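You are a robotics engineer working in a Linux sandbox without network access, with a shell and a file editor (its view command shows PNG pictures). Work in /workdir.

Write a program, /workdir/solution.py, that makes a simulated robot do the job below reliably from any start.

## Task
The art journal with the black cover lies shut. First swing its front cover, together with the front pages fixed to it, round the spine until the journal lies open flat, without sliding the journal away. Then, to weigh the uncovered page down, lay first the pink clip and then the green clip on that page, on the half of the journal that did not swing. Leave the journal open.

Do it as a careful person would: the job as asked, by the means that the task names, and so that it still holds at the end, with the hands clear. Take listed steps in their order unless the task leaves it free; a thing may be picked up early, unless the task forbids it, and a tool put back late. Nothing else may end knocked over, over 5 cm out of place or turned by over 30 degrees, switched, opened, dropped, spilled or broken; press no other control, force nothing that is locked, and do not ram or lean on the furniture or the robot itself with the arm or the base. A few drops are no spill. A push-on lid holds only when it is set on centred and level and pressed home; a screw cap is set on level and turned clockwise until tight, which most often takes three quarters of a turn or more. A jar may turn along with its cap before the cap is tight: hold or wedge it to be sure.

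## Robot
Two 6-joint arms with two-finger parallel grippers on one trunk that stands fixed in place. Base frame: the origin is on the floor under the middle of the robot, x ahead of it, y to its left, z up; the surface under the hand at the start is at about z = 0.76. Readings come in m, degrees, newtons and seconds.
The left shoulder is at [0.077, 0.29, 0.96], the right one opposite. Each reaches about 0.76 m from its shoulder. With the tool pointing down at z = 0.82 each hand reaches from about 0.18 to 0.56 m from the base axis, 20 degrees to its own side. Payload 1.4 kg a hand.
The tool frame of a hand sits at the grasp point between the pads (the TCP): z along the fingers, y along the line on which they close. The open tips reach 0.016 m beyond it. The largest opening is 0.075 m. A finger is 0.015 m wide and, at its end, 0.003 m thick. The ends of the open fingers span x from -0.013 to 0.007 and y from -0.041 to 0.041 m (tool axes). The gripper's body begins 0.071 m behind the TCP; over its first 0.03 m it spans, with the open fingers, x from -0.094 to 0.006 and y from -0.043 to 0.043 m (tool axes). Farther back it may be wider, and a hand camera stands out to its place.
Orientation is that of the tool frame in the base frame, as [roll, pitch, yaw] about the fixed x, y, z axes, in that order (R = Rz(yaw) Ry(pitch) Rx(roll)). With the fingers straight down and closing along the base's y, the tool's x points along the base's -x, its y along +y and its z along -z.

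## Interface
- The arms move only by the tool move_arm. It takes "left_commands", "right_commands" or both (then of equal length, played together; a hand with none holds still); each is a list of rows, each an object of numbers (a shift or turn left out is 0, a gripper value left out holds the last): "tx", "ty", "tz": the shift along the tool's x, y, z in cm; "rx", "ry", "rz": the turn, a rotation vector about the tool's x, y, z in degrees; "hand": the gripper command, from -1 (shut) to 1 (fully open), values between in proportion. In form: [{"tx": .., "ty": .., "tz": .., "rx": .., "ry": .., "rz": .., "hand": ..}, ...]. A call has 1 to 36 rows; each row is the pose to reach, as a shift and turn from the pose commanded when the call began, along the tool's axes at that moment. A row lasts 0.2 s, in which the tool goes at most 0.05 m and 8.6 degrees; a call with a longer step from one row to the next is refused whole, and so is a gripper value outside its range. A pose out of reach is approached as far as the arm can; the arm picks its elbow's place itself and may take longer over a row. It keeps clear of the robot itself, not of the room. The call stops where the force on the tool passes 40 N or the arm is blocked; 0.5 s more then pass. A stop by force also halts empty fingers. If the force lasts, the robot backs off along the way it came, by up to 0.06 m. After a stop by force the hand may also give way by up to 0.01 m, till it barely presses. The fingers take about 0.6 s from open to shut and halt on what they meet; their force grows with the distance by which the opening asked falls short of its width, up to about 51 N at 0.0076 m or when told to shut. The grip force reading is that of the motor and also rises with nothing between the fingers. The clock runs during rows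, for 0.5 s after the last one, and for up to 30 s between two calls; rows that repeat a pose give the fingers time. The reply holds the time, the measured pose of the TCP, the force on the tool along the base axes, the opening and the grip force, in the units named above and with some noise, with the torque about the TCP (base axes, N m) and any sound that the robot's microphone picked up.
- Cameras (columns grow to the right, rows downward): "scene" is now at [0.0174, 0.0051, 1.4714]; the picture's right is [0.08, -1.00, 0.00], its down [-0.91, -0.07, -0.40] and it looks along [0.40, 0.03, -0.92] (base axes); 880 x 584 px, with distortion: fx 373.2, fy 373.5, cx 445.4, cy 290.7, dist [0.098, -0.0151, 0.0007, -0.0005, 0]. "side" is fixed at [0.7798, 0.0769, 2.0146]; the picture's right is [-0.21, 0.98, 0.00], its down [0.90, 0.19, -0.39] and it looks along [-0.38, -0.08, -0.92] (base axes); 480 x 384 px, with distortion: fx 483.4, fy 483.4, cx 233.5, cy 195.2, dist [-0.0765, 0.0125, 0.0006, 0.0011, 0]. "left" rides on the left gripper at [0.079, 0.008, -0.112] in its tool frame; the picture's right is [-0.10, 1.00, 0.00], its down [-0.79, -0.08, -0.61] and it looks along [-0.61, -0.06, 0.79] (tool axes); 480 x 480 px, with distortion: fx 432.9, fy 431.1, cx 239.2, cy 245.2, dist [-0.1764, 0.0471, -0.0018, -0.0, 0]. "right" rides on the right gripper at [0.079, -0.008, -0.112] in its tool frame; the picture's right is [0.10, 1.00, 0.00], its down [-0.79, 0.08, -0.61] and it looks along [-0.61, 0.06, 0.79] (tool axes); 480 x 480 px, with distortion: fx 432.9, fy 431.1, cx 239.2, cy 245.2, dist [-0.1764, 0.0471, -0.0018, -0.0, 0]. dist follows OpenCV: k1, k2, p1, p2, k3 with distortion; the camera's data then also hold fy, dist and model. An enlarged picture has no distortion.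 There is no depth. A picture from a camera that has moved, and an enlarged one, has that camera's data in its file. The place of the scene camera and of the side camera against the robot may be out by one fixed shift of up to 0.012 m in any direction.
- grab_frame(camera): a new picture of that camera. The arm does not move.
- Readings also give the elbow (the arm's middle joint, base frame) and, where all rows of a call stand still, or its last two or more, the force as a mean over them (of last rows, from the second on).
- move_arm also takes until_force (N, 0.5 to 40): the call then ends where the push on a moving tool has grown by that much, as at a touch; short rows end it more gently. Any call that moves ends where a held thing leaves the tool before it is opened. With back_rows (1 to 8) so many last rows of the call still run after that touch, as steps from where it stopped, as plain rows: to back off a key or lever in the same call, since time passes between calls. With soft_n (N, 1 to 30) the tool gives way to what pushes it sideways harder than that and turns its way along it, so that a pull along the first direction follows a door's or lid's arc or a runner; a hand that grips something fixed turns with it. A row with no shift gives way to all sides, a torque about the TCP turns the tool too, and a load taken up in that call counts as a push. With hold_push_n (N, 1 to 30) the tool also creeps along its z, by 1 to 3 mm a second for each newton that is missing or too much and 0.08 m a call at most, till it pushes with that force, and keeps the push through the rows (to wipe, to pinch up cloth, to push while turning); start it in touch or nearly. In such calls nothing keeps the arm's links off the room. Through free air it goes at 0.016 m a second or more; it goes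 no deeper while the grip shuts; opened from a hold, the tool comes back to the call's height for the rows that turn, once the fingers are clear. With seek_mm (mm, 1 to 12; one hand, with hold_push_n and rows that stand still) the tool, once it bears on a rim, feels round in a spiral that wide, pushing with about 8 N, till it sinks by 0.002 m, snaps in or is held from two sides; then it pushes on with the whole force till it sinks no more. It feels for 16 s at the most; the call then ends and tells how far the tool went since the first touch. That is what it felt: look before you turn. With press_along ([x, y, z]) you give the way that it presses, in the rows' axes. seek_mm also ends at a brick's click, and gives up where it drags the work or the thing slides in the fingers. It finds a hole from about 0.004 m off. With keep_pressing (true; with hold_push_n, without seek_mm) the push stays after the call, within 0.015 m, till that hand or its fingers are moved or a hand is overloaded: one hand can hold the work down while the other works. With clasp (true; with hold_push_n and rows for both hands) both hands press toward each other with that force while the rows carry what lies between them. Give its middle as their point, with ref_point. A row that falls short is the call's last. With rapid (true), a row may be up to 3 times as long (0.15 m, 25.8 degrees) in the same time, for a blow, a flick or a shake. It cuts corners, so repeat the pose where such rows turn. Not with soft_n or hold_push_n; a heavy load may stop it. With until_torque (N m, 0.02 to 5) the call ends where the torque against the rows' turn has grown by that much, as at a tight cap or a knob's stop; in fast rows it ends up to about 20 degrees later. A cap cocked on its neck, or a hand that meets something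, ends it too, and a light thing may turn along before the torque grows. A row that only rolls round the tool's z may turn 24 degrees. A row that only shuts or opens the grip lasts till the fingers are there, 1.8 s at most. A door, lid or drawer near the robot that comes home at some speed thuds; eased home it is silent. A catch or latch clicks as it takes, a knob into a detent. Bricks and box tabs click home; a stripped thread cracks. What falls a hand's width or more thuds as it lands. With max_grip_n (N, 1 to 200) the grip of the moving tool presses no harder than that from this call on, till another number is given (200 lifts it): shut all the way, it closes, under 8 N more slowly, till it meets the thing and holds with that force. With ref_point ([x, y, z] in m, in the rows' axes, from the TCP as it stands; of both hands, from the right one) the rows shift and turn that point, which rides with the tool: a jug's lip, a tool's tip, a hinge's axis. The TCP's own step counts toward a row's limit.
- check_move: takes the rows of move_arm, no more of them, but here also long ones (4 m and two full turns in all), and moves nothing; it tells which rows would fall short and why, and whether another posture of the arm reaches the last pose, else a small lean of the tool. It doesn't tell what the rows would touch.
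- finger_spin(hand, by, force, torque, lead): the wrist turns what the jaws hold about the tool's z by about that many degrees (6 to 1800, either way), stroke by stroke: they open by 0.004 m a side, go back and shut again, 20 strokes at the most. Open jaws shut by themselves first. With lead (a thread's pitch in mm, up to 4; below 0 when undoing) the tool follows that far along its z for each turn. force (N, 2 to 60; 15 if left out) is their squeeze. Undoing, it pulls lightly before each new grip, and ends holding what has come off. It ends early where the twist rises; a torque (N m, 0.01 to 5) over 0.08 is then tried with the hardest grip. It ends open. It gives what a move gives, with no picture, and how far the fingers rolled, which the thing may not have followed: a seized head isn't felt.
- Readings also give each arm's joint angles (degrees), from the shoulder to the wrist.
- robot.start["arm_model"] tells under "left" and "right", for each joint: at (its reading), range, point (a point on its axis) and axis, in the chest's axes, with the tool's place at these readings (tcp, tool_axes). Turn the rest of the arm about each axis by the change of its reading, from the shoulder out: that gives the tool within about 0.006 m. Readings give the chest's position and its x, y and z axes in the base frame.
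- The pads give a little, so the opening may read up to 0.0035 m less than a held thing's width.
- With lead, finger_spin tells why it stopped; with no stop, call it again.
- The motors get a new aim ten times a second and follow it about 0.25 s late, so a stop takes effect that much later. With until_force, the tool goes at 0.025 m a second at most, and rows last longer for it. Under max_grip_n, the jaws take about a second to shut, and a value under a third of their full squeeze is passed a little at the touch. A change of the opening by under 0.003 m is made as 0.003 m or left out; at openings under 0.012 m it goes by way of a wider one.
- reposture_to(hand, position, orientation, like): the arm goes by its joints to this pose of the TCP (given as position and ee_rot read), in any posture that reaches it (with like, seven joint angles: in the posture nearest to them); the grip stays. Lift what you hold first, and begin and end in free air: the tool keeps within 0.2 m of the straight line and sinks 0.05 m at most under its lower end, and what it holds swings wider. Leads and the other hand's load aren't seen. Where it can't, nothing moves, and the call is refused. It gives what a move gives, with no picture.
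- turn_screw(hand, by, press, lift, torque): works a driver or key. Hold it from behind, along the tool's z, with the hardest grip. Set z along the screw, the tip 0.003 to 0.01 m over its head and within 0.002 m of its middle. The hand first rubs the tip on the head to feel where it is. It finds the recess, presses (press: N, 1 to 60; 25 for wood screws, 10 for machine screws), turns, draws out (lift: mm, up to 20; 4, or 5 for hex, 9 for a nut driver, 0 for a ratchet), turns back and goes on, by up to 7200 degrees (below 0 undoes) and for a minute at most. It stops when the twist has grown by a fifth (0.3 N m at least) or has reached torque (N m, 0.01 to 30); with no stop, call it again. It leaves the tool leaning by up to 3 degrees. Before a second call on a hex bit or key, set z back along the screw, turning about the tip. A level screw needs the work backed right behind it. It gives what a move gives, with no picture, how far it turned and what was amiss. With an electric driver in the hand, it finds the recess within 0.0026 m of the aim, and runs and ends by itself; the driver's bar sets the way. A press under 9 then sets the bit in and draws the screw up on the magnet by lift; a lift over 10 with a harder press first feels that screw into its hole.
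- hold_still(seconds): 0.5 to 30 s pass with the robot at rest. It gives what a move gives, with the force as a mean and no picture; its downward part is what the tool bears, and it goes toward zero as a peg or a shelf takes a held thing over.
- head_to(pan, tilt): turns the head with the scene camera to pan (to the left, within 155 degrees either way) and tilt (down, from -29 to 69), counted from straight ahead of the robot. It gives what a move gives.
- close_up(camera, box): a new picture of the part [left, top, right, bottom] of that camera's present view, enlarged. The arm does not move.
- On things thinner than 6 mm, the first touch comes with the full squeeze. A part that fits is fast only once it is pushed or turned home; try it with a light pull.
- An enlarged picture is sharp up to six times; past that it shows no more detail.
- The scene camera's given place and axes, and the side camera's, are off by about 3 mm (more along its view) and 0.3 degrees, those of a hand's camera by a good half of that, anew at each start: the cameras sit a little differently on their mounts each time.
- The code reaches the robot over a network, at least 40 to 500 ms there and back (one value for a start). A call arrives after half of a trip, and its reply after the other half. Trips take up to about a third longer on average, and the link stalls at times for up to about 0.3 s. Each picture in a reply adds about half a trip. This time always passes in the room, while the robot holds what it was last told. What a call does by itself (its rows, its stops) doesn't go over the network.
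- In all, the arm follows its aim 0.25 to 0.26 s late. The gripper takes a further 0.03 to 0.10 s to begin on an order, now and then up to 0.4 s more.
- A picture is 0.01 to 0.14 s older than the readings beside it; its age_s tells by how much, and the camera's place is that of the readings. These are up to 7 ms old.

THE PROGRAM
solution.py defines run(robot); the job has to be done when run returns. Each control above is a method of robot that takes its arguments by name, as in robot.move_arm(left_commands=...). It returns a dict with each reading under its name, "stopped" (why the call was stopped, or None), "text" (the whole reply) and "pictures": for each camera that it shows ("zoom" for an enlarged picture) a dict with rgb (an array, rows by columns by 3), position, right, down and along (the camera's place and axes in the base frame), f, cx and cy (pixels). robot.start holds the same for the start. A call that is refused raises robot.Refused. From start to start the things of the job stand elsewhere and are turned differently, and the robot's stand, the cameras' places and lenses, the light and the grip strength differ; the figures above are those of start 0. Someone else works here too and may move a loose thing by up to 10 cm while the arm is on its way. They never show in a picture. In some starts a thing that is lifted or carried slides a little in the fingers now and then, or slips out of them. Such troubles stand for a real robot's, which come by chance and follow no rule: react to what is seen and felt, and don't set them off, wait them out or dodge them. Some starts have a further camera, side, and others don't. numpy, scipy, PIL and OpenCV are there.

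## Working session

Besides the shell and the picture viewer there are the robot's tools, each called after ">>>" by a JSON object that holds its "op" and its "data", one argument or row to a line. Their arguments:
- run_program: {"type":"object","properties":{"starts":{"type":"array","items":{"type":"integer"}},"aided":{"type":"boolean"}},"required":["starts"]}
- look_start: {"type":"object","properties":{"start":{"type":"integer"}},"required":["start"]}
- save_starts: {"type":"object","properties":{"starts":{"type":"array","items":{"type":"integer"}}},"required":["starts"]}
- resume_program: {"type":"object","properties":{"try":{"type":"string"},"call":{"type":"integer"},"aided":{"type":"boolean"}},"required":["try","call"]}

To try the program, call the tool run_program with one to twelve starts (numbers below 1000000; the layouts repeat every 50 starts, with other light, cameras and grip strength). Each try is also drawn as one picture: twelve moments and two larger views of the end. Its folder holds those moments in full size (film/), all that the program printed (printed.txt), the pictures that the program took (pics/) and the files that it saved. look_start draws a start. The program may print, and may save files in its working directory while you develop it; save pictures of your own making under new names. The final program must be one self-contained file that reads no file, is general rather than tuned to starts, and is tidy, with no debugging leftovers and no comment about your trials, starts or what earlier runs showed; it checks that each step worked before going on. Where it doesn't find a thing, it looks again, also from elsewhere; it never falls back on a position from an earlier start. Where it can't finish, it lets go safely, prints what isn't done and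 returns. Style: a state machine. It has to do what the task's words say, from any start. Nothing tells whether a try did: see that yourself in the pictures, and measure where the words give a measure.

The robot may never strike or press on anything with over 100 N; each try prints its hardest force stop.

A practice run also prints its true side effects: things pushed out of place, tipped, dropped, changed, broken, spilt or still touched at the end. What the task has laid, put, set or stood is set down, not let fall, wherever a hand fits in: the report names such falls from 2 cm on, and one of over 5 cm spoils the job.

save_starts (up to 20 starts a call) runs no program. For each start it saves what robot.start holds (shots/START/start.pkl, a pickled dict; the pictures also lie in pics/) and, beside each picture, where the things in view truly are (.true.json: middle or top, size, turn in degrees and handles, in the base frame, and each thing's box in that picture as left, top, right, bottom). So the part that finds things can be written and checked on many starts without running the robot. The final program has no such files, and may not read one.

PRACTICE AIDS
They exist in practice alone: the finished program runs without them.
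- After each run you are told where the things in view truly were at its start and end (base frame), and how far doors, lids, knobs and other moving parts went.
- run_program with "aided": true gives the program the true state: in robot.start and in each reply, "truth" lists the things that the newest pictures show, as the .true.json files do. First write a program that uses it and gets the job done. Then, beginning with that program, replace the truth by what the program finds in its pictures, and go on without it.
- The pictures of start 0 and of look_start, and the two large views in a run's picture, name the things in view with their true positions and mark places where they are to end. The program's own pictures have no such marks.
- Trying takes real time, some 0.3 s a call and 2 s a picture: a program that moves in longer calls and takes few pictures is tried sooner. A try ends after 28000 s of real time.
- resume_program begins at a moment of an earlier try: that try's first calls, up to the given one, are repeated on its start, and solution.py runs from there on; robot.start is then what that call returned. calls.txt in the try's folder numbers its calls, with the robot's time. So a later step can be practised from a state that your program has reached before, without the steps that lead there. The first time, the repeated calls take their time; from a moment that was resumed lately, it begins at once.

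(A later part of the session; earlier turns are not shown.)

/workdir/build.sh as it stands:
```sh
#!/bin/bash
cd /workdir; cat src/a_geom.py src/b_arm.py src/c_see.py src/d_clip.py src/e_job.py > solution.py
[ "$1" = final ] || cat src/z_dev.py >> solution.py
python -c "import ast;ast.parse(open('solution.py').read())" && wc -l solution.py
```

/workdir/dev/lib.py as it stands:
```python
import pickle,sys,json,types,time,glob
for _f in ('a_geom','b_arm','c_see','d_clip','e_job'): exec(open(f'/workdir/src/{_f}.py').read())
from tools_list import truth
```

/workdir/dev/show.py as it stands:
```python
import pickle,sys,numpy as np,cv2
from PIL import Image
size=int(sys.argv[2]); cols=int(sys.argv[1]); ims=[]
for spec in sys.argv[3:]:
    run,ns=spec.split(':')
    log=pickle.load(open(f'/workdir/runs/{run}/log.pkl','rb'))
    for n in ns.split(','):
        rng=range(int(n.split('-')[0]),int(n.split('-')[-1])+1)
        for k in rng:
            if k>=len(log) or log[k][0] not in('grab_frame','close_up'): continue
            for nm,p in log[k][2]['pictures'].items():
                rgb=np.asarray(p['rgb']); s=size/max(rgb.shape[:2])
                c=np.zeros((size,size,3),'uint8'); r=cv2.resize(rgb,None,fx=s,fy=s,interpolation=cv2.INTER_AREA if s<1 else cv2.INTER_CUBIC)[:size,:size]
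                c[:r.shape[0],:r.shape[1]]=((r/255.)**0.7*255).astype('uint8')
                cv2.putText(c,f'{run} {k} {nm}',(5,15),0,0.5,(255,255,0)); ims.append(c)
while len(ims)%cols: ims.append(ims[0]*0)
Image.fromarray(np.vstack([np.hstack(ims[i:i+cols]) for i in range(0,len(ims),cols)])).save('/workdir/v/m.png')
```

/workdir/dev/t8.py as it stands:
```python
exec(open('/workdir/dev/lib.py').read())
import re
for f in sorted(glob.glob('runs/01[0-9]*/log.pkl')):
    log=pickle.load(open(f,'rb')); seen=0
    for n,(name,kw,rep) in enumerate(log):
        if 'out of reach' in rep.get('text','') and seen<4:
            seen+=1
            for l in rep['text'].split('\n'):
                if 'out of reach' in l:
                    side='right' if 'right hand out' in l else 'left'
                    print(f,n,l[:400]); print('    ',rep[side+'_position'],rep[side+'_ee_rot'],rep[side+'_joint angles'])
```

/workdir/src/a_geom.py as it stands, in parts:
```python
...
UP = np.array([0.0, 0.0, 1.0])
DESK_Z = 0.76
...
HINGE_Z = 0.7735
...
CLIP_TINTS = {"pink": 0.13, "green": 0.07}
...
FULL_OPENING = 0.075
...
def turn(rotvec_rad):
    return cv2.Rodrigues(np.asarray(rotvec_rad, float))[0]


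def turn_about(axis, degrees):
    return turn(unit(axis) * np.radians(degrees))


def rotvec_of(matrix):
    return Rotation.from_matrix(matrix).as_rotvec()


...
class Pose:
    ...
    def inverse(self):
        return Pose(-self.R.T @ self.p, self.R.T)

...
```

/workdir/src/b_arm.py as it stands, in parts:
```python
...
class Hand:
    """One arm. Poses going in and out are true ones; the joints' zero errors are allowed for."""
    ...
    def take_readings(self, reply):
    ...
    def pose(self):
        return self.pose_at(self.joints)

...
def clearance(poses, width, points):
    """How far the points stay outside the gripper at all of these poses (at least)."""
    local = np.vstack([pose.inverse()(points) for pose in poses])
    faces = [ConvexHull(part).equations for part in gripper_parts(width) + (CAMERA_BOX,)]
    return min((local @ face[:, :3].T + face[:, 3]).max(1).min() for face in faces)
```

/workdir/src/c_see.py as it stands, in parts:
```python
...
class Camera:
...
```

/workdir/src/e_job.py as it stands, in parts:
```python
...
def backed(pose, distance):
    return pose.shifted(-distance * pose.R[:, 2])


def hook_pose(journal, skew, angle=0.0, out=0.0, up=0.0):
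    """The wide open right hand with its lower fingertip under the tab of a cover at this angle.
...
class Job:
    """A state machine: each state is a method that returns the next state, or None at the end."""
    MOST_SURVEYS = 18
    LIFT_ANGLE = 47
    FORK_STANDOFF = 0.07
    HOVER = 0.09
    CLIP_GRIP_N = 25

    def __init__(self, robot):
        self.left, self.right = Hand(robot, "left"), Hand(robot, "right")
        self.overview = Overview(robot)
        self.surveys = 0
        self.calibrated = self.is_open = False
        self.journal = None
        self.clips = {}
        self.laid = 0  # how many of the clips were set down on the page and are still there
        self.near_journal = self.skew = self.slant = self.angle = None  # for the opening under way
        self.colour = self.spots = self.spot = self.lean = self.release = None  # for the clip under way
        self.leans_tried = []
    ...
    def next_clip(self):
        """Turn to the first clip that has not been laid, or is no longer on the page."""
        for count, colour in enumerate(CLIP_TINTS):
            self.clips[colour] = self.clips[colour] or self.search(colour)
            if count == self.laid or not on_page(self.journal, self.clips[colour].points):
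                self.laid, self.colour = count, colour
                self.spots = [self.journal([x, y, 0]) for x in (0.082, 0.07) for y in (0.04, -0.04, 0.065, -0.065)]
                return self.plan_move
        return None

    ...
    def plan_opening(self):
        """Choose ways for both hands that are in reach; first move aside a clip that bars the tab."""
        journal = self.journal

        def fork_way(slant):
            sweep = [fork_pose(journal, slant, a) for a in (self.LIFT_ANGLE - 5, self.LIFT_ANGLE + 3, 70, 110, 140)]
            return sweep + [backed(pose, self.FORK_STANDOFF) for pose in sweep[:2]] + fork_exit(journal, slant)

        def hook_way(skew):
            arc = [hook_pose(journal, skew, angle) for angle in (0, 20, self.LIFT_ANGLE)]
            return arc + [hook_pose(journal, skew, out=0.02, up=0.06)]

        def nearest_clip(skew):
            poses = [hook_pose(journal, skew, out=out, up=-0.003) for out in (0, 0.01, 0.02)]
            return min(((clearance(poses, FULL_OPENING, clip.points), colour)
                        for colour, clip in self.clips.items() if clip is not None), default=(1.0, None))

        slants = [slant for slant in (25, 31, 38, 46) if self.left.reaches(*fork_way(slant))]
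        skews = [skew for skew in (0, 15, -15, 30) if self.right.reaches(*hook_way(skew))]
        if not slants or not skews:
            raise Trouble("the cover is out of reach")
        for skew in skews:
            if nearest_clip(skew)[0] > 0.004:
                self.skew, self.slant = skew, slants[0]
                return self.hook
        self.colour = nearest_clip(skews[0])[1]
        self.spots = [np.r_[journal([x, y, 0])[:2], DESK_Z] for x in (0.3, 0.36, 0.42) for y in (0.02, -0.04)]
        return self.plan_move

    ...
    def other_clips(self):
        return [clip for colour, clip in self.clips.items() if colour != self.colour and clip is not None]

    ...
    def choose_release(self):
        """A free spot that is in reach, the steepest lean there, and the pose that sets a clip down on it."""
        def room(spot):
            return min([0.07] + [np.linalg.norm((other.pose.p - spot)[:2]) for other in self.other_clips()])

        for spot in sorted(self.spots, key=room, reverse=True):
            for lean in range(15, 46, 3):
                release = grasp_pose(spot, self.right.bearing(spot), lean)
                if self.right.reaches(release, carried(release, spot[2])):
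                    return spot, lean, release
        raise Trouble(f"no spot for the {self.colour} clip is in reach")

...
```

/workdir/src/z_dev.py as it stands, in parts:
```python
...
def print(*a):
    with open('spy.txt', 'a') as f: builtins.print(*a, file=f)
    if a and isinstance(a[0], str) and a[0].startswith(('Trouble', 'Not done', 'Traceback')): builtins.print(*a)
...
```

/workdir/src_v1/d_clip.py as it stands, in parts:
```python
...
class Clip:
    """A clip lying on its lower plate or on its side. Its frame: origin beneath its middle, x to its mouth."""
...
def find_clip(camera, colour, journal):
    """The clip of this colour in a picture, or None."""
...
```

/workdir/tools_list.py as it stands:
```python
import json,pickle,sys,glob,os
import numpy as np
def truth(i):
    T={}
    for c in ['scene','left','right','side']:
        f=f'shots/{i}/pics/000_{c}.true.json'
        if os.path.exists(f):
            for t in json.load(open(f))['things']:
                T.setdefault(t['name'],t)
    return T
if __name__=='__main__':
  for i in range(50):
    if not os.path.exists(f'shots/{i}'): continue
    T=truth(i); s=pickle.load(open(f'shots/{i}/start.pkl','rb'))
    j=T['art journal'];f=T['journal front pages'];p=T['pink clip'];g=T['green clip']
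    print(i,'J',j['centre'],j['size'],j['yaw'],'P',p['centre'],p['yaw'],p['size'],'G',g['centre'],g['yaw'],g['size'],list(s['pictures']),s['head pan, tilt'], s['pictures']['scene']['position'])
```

```bash
cd /workdir; python dev/show.py 3 520 018_start124:1-6,15-18,31; cat > dev/t10.py <<'E'
exec(open('/workdir/dev/lib.py').read())
run=sys.argv[1]
log=pickle.load(open(f'runs/{run}/log.pkl','rb')); T={}
for n,(name,kw,rep) in enumerate(log):
    for t in rep.get('truth',[]) or []: T[t['name']]=t
    if name in('close_up','grab_frame') and n in eval(sys.argv[2]):
        J=Pose(T['journal front pages']['pivot'],turn_about(UP,T['art journal']['yaw']))
        for k,p in rep['pictures'].items():
            c=Camera(p)
            o=[]
            for col in CLIP_TINTS:
                f=find_clip(c,col,J); o.append((col,f and (f.pose.p.round(3),round(f.pose.heading),f.on_its_side)))
            print(n,k,o)
E
python dev/t10.py 018_start124 "range(19)"
```

```text
4 scene [('pink', (array([ 0.311, -0.23 ,  0.76 ]), -152, False)), ('green', (array([ 0.362, -0.091,  0.76 ]), -92, False))]
5 zoom [('pink', (array([ 0.311, -0.231,  0.76 ]), -153, False)), ('green', (array([ 0.362, -0.092,  0.76 ]), -92, False))]
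6 zoom [('pink', (array([ 0.31 , -0.233,  0.76 ]), -150, False)), ('green', (array([ 0.362, -0.092,  0.76 ]), -92, False))]
8 left [('pink', None), ('green', (array([ 0.365, -0.085,  0.76 ]), -93, False))]
10 left [('pink', None), ('green', None)]
13 right [('pink', None), ('green', (array([ 0.371, -0.069,  0.76 ]), -101, False))]
15 right [('pink', None), ('green', None)]
17 zoom [('pink', (array([ 0.311, -0.231,  0.76 ]), -151, False)), ('green', (array([ 0.362, -0.093,  0.76 ]), -92, False))]
18 zoom [('pink', (array([ 0.31 , -0.233,  0.76 ]), -150, False)), ('green', (array([ 0.361, -0.092,  0.76 ]), -91, False))]
```

View /workdir/v/m.png

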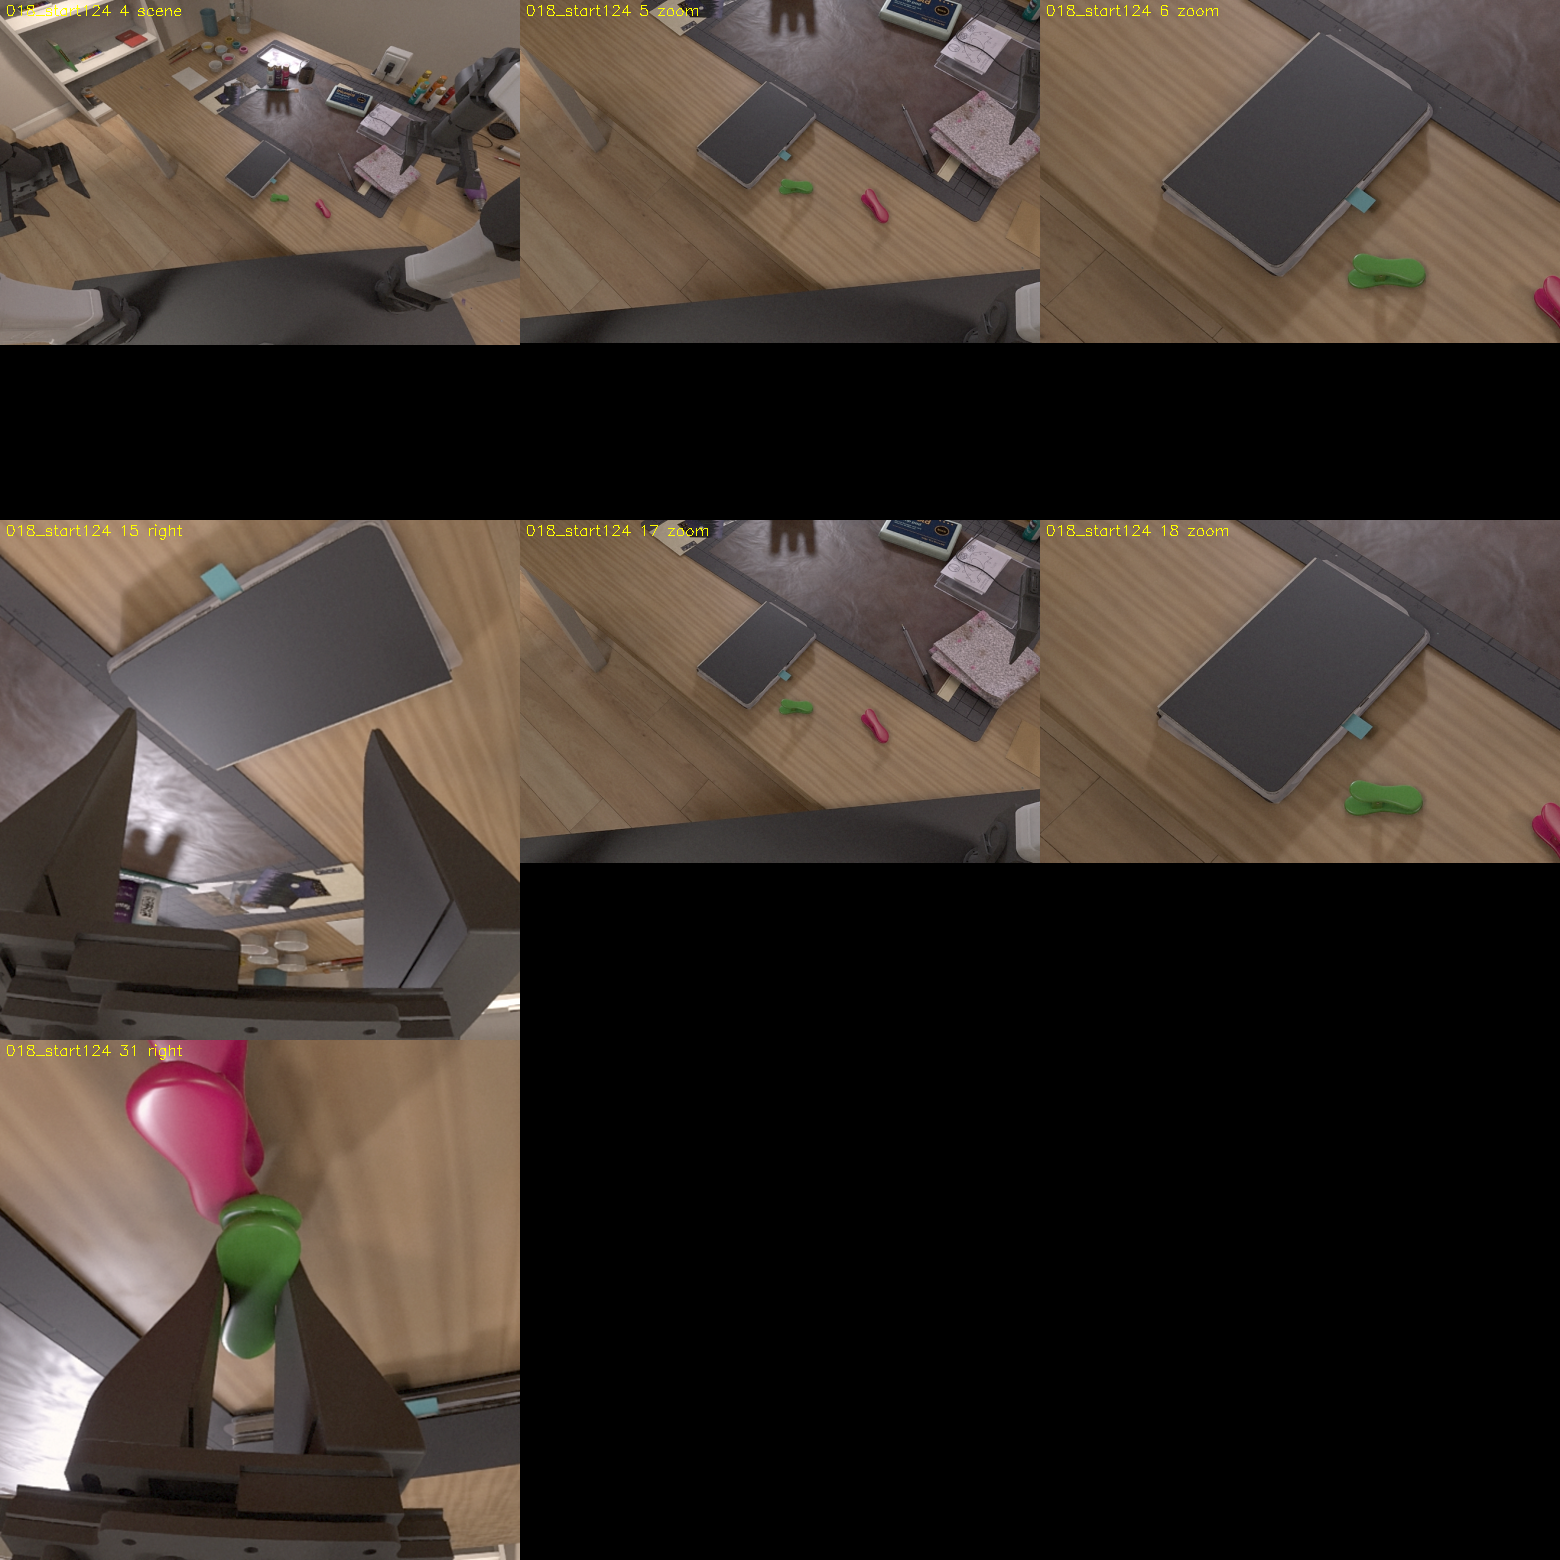

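```bash
cd /workdir; sed -i "s#runs/01\[0-9\]\*/log.pkl#runs/01[6-9]*/log.pkl#" dev/t8.py; python dev/t8.py; python dev/show.py 4 400 018_start126:47-70; python dev/t10.py 018_start126 "range(47,70)"; sed -n 48,62p runs/018_start126/calls.txt | cut -c1-160
```

```text
runs/018_start124/log.pkl 32 right hand out of reach, approached as far as the arm can: row 1 (row 1: the arm can't take that pose from this posture; short by 0.0 m and 6.0 degrees)
     [0.3683, -0.1887, 0.799] [178.6, 23.0, -163.0] [19.3, 16.1, 0.0, 131.9, 8.9, 89.5, 2.1]
48 zoom [('pink', (array([ 0.315, -0.136,  0.76 ]), 140, False)), ('green', (array([ 0.414, -0.182,  0.76 ]), 94, False))]
50 right [('pink', (array([ 0.316, -0.136,  0.76 ]), 139, False)), ('green', (array([ 0.416, -0.182,  0.76 ]), 99, False))]
54 zoom [('pink', (array([ 0.315, -0.136,  0.76 ]), 140, False)), ('green', (array([ 0.414, -0.183,  0.76 ]), 94, False))]
56 right [('pink', (array([ 0.314, -0.135,  0.76 ]), 139, False)), ('green', (array([ 0.413, -0.182,  0.76 ]), 100, False))]
58 right [('pink', (array([ 0.311, -0.193,  0.76 ]), -52, False)), ('green', (array([ 0.414, -0.184,  0.76 ]), 101, False))]
62 zoom [('pink', (array([ 0.31 , -0.214,  0.76 ]), 125, False)), ('green', (array([ 0.414, -0.182,  0.76 ]), 94, False))]
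64 right [('pink', (array([ 0.308, -0.214,  0.76 ]), 125, False)), ('green', (array([ 0.41, -0.18,  0.76]), 98, False))]
66 right [('pink', (array([ 0.308, -0.212,  0.76 ]), 125, False)), ('green', (array([ 0.41 , -0.178,  0.76 ]), 97, False))]
48 78.1 s close_up
49 81.7 s move_arm
50 81.8 s grab_frame
51 83.6 s move_arm
52 85.2 s move_arm
53 87.8 s move_arm
54 87.8 s close_up
55 91.4 s move_arm
56 91.5 s grab_frame
57 93.0 s move_arm
58 93.1 s grab_frame
59 94.8 s move_arm
60 96.4 s move_arm
61 99.0 s move_arm
62 99.1 s close_up
```

View /workdir/v/m.png

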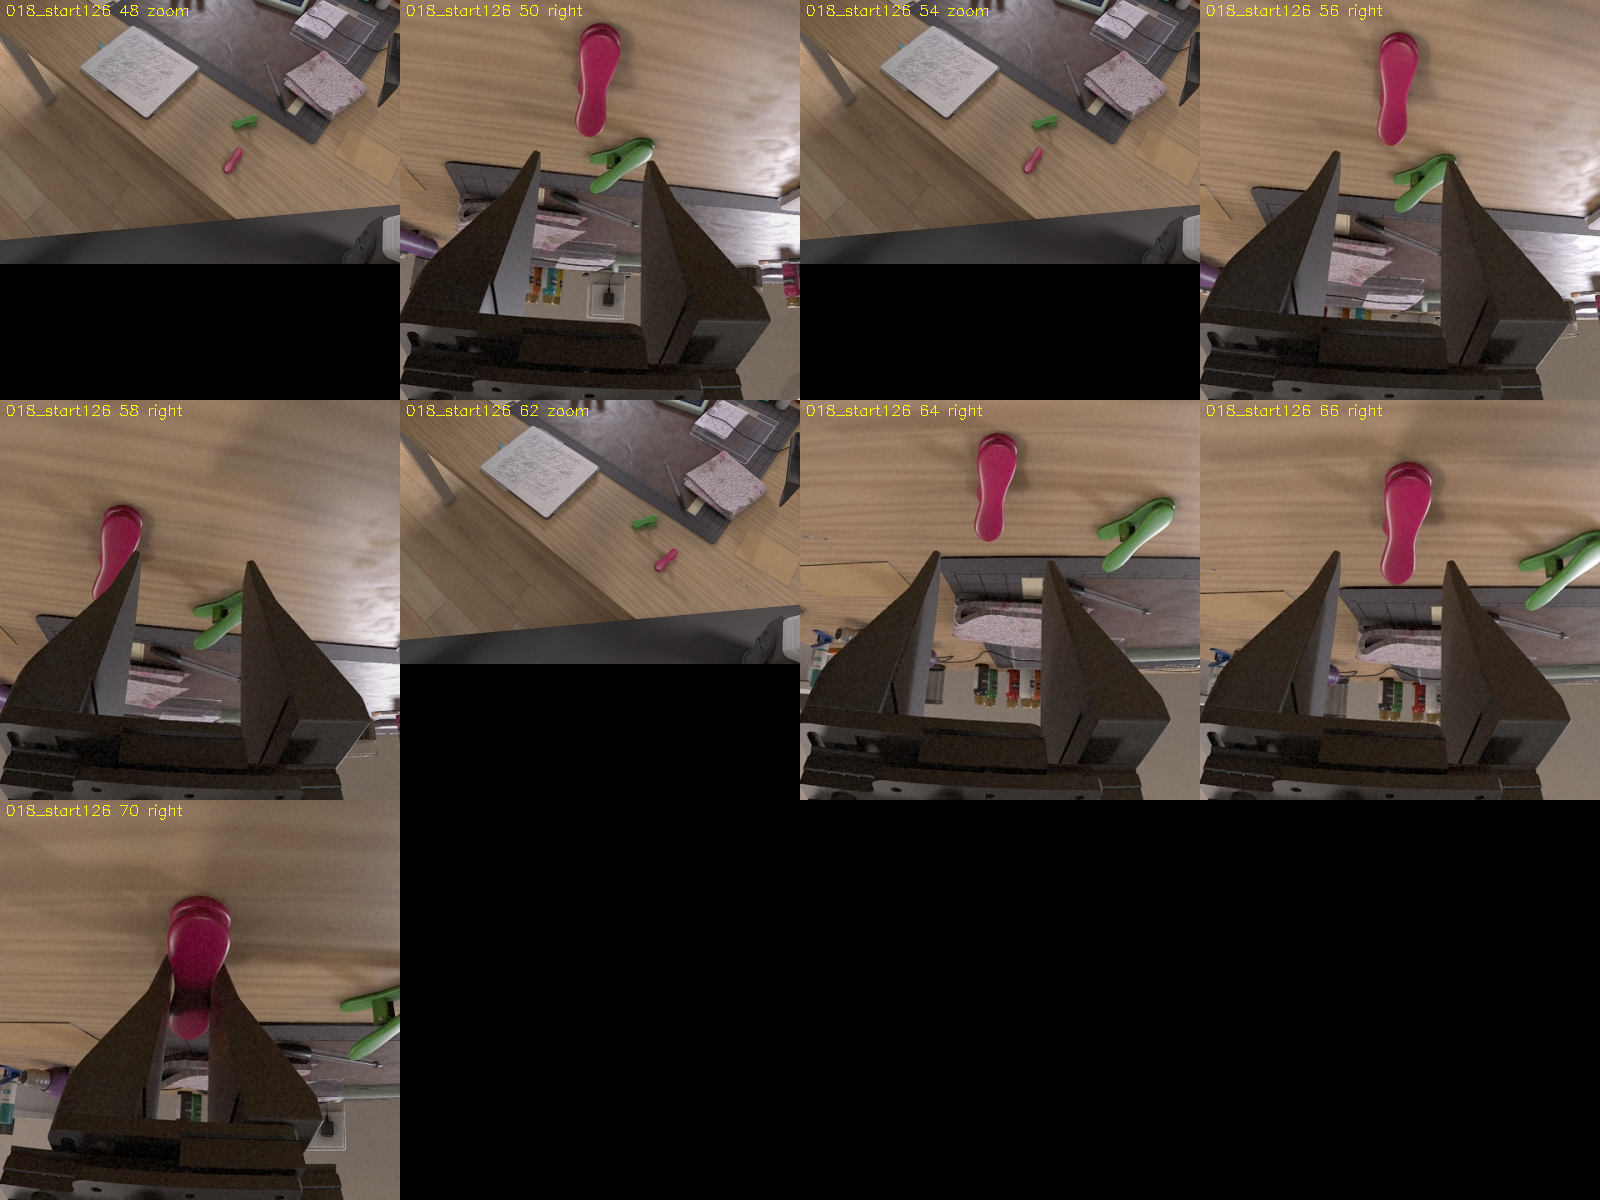

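```bash
cd /workdir; cat > dev/t11.py <<'E'
exec(open('/workdir/dev/lib.py').read())
run=sys.argv[1]; a,b=int(sys.argv[2]),int(sys.argv[3])
log=pickle.load(open(f'runs/{run}/log.pkl','rb'))
H=Hand(types.SimpleNamespace(start=log[0][2]),'right'); aim=H.read
for n,(name,kw,rep) in enumerate(log[:b+1]):
    if name=='move_arm' and 'right_commands' in kw:
        row=kw['right_commands'][-1]
        aim=aim@Pose(np.array([row['tx'],row['ty'],row['tz']])/100,turn(np.radians([row['rx'],row['ry'],row['rz']])))
        H.take_readings(rep)
        if n>=a: print(n,len(kw['right_commands']),'read',H.read.p.round(3),'aim-read',((aim.p-H.read.p)*1000).round(),np.degrees(rotvec_of(aim.R@H.read.R.T)).round(1),H.joints.round(1),rep['right_wrist_force'],[k for k in rep if 'reach' in k])
E
python dev/t11.py 018_start124 26 46
```

```text
27 5 read [ 0.363 -0.075  0.822] aim-read [4. 3. 7.] [ 0.6 -1.1 -0.4] [ 36.4  26.7 108.1  33.5  77.9 -51.2] [0.2, -0.7, -1.6] []
28 14 read [ 0.348 -0.197  0.824] aim-read [ 1. -2.  1.] [ 0.1 -0.6 -0.7] [ 19.4  11.3 129.8  20.8  90.1   2. ] [2.3, 1.5, -1.1] []
29 4 read [ 0.351 -0.196  0.804] aim-read [ -5.  -4. -14.] [-0.7  1.4 -0.6] [ 19.4  14.4 131.8  14.6  90.    2.1] [-1.5, 0.4, 11.8] []
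30 6 read [ 0.358 -0.194  0.79 ] aim-read [-15.  -8. -22.] [-1.3  3.5 -0.1] [ 19.3  17.4 132.5   9.6  89.9   2.1] [-2.5, -0.2, 16.6] []
32 3 read [ 0.368 -0.189  0.799] aim-read [-26. -13. -31.] [-2.6  5.8 -0.2] [ 19.3  16.3 131.9   8.9  89.5   2.1] [-0.5, -0.2, 1.4] ['right hand out of reach, approached as far as the arm can']
33 5 read [ 0.329 -0.207  0.816] aim-read [5. 2. 4.] [-1.9  5.   0.1] [ 18.5   5.2 140.3  11.8  89.5   1.4] [3.7, 1.7, -1.9] []
34 8 read [ 0.3   -0.409  0.998] aim-read [25.  8. 16.] [-2.5  4.1 -0.6] [-24.5   0.7  99.   72.5  89.8   0.1] [0.1, 0.8, -2.6] []
38 26 read [ 0.419 -0.066  0.876] aim-read [  7.   3. -15.] [-2.4  5.4  0.7] [ 35.8  11.8 143.7 -28.2  82.  -95.2] [0.3, -0.4, 2.0] []
40 3 read [ 0.42  -0.064  0.835] aim-read [  4.   3. -14.] [-2.5  5.5  0. ] [ 35.7  22.1 145.  -40.   81.7 -95.4] [0.3, -0.6, 3.1] []
41 3 read [ 0.422 -0.062  0.821] aim-read [  6.   4. -13.] [-1.9  4.6  0.2] [ 35.9  25.9 144.3 -42.6  82.  -95.8] [-2.3, -1.6, 1.6] []
43 1 read [ 0.422 -0.064  0.818] aim-read [  2.  -0. -15.] [-2.3  5.6  0.1] [ 35.6  26.7 144.9 -44.4  81.4 -95.8] [-1.2, 0.2, 0.1] []
44 4 read [ 0.433 -0.051  0.819] aim-read [  6.   4. -16.] [-2.5  5.4 -0.4] [ 36.3  28.3 140.7 -41.7  81.9 -95.1] [-3.6, -4.3, 1.2] []
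45 3 read [ 0.435 -0.05   0.824] aim-read [13. 10.  0.] [-0.6  3.1 -0.1] [ 36.6  26.4 139.  -36.5  82.8 -94.9] [-0.1, -1.8, -3.1] []
46 5 read [ 0.439 -0.044  0.849] aim-read [14. 13. -0.] [-0.2  2.8  0.5] [ 36.8  22.3 137.6 -32.3  82.4 -94.5] [-0.9, -1.7, -5.7] []
```

```bash
cd /workdir; cat > dev/t12.py <<'E'
exec(open('/workdir/dev/lib.py').read())
J=Pose([0.55,0.02,HINGE_Z],turn_about(UP,-135))
for skew in (0,15,-15):
    poses=[hook_pose(J,skew,out=o,up=-0.003) for o in (0,0.01,0.02)]
    print('skew',skew, np.arange(0.18,0.37,0.02).round(2))
    for y in (0.09,0.07,0.05,0.03,0,-0.03,-0.06):
        print(y,[round(1000*min(clearance(poses,FULL_OPENING,Clip(Pose(np.r_[J([x,y,0])[:2],DESK_Z],turn_about(UP,h))).points) for h in (0,20,40,180,200,220))) for x in np.arange(0.18,0.37,0.02)])
E
python dev/t12.py
```

```text
skew 0 [0.18 0.2  0.22 0.24 0.26 0.28 0.3  0.32 0.34 0.36]
0.09 [52, 40, 40, 40, 40, 44, 57, 70, 79, 84]
0.07 [48, 40, 40, 40, 40, 44, 52, 63, 64, 70]
0.05 [28, 27, 27, 27, 30, 35, 44, 45, 53, 65]
0.03 [8, 9, 10, 10, 17, 24, 26, 37, 53, 65]
0 [-12, -10, -4, -4, -1, 5, 23, 40, 53, 65]
-0.03 [-11, -11, -11, -11, -4, 9, 27, 40, 53, 65]
-0.06 [-9, -10, -11, -8, 0, 15, 31, 41, 53, 65]
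skew 15 [0.18 0.2  0.22 0.24 0.26 0.28 0.3  0.32 0.34 0.36]
0.09 [40, 40, 40, 40, 41, 46, 53, 56, 67, 79]
0.07 [35, 29, 27, 25, 29, 38, 39, 51, 63, 76]
0.05 [16, 14, 11, 12, 23, 23, 32, 48, 60, 72]
0.03 [0, -3, -2, 8, 9, 12, 30, 44, 57, 69]
0 [-12, -11, -11, -10, -5, 8, 27, 39, 52, 64]
-0.03 [-10, -10, -13, -12, -5, 7, 26, 37, 48, 59]
-0.06 [-8, -10, -10, -9, -4, 5, 24, 44, 59, 66]
skew -15 [0.18 0.2  0.22 0.24 0.26 0.28 0.3  0.32 0.34 0.36]
0.09 [71, 58, 43, 39, 42, 40, 40, 50, 62, 75]
0.07 [51, 54, 40, 40, 44, 40, 41, 53, 66, 78]
0.05 [32, 37, 40, 40, 43, 40, 44, 56, 69, 81]
0.03 [12, 17, 22, 27, 32, 37, 45, 54, 60, 65]
0 [-11, -9, -4, 5, 12, 17, 22, 32, 47, 60]
-0.03 [-12, -10, -12, -12, -5, 6, 23, 40, 52, 65]
-0.06 [-8, -11, -11, -6, 3, 19, 32, 45, 57, 70]
```

```bash
cd /workdir; python - <<'E'
p='src/e_job.py'; s=open(p).read()
s=s.replace('''        self.spots = [np.r_[journal([x, y, 0])[:2], DESK_Z] for x in (0.3, 0.36, 0.42) for y in (0.02, -0.04)]
''','''        self.spots = [np.r_[journal([x, y, 0])[:2], DESK_Z] for x, y in self.SPOTS_ASIDE]
''')
s=s.replace('''                self.spots = [self.journal([x, y, 0]) for x in (0.082, 0.07) for y in (0.04, -0.04, 0.065, -0.065)]
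''','''                self.spots = [self.journal([x, y, 0]) for x, y in self.SPOTS_ON_PAGE]
''')
s=s.replace('''    CLIP_GRIP_N = 25
''','''    CLIP_GRIP_N = 25
    # Places for a clip in the journal's frame, best first: on the page, and on the desk clear of the tab.
    SPOTS_ON_PAGE = [(x, y) for x in (0.082, 0.07) for y in (0.04, -0.04, 0.065, -0.065)]
    SPOTS_ASIDE = [(0.23, 0.06), (0.3, 0.06), (0.31, 0.0), (0.31, -0.06), (0.35, 0.05), (0.36, -0.01)]
''')
s=s.replace('''        def room(spot):
            return min([0.07] + [np.linalg.norm((other.pose.p - spot)[:2]) for other in self.other_clips()])
''','''        def room(spot):
            gaps = [np.linalg.norm((other.points - spot)[:, :2], axis=1).min() for other in self.other_clips()]
            return min(gaps + [0.055])
''')
open(p,'w').write(s)
E
cat > dev/t13.py <<'E'
exec(open('/workdir/dev/lib.py').read())
import collections
rng=np.random.default_rng(0); cnt=collections.Counter()
for i in range(30):
    s=pickle.load(open(f'shots/{i}/start.pkl','rb')); T=truth(i); J=Pose(T['journal front pages']['pivot'],turn_about(UP,T['art journal']['yaw']))
    j=Job(types.SimpleNamespace(start=s)); j.journal=J; j.colour='green'
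    j.spots=[np.r_[J([x,y,0])[:2],DESK_Z] for x,y in j.SPOTS_ASIDE]
    for k in range(15):
        q=np.r_[J([rng.uniform(0.18,0.38),rng.uniform(-0.08,0.1),0])[:2],DESK_Z]
        o=Clip(Pose(q,turn_about(UP,rng.uniform(0,360)))); j.clips={'pink':o,'green':None}
        spot,lean,rel=j.choose_release()
        room=np.linalg.norm((o.points-spot)[:,:2],axis=1).min()
        cl=clearance([rel,backed(rel,0.02)],0.046,o.points)
        cnt[tuple(J.inverse()(spot)[:2].round(2).tolist())]+=1
        if room<0.055 or cl<0.005: print(i,J.inverse()(q).round(3),J.inverse()(spot).round(2),spot.round(2),round(room,3),round(cl,3))
print(cnt)
E
python dev/t13.py
```

```text
4 [ 0.314  0.049 -0.014] [ 0.23  0.06 -0.01] [ 0.42 -0.18  0.76] 0.055 0.044
4 [ 0.296  0.028 -0.014] [ 0.35  0.05 -0.01] [ 0.33 -0.26  0.76] 0.05 0.014
5 [ 0.276  0.066 -0.014] [ 0.31  0.   -0.01] [ 0.32 -0.13  0.76] 0.055 0.022
12 [ 0.299  0.05  -0.014] [ 0.31  0.   -0.01] [ 0.32 -0.13  0.76] 0.044 0.009
12 [ 0.302  0.04  -0.014] [ 0.23  0.06 -0.01] [ 0.42 -0.11  0.76] 0.047 0.034
13 [ 0.311  0.044 -0.014] [ 0.23  0.06 -0.01] [ 0.42 -0.18  0.76] 0.051 0.036
21 [ 0.251  0.022 -0.014] [ 0.3   0.06 -0.01] [ 0.34 -0.2   0.76] 0.052 0.014
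21 [ 0.278  0.041 -0.014] [ 0.23  0.06 -0.01] [ 0.39 -0.15  0.76] 0.041 0.022
21 [ 0.291  0.059 -0.014] [ 0.23  0.06 -0.01] [ 0.39 -0.15  0.76] 0.035 0.022
21 [ 0.248  0.038 -0.014] [ 0.3   0.06 -0.01] [ 0.34 -0.2   0.76] 0.049 0.011
21 [ 0.238  0.062 -0.014] [ 0.3   0.06 -0.01] [ 0.34 -0.2   0.76] 0.044 0.017
25 [ 0.299  0.017 -0.014] [ 0.31 -0.06 -0.01] [ 0.32 -0.12  0.76] 0.054 0.018
Counter({(0.23, 0.06): 284, (0.3, 0.06): 74, (0.31, 0.0): 54, (0.31, -0.06): 30, (0.35, 0.05): 8})
```

```bash
cd /workdir; python - <<'E'
p='src/e_job.py'; s=open(p).read()
s=s.replace('''            for lean in range(15, 46, 3):
''','''            for lean in [*range(15, 46, 3), 8]:
''')
s=s.replace('''"""A free spot that is in reach, the steepest lean there, and the pose that sets a clip down on it."""''','''"""A free spot that is in reach, a steep lean there, and the pose that sets a clip down on it."""''')
s=s.replace("SPOTS_ASIDE = [(0.23, 0.06), (0.3, 0.06), (0.31, 0.0), (0.31, -0.06), (0.35, 0.05), (0.36, -0.01)]","SPOTS_ASIDE = [(0.23, 0.06), (0.2, 0.06), (0.3, 0.06), (0.31, 0.0), (0.31, -0.06), (0.35, 0.05)]")
open(p,'w').write(s)
E
python dev/t13.py; ./build.sh
```

```text
5 [ 0.276  0.066 -0.014] [ 0.31  0.   -0.01] [ 0.32 -0.13  0.76] 0.055 0.022
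21 [ 0.251  0.022 -0.014] [ 0.3   0.06 -0.01] [ 0.34 -0.2   0.76] 0.052 0.014
21 [ 0.248  0.038 -0.014] [ 0.3   0.06 -0.01] [ 0.34 -0.2   0.76] 0.049 0.011
21 [ 0.238  0.062 -0.014] [ 0.3   0.06 -0.01] [ 0.34 -0.2   0.76] 0.044 0.017
Counter({(0.23, 0.06): 279, (0.3, 0.06): 72, (0.2, 0.06): 42, (0.31, 0.0): 41, (0.31, -0.06): 14, (0.35, 0.05): 2})
1223 solution.py
```

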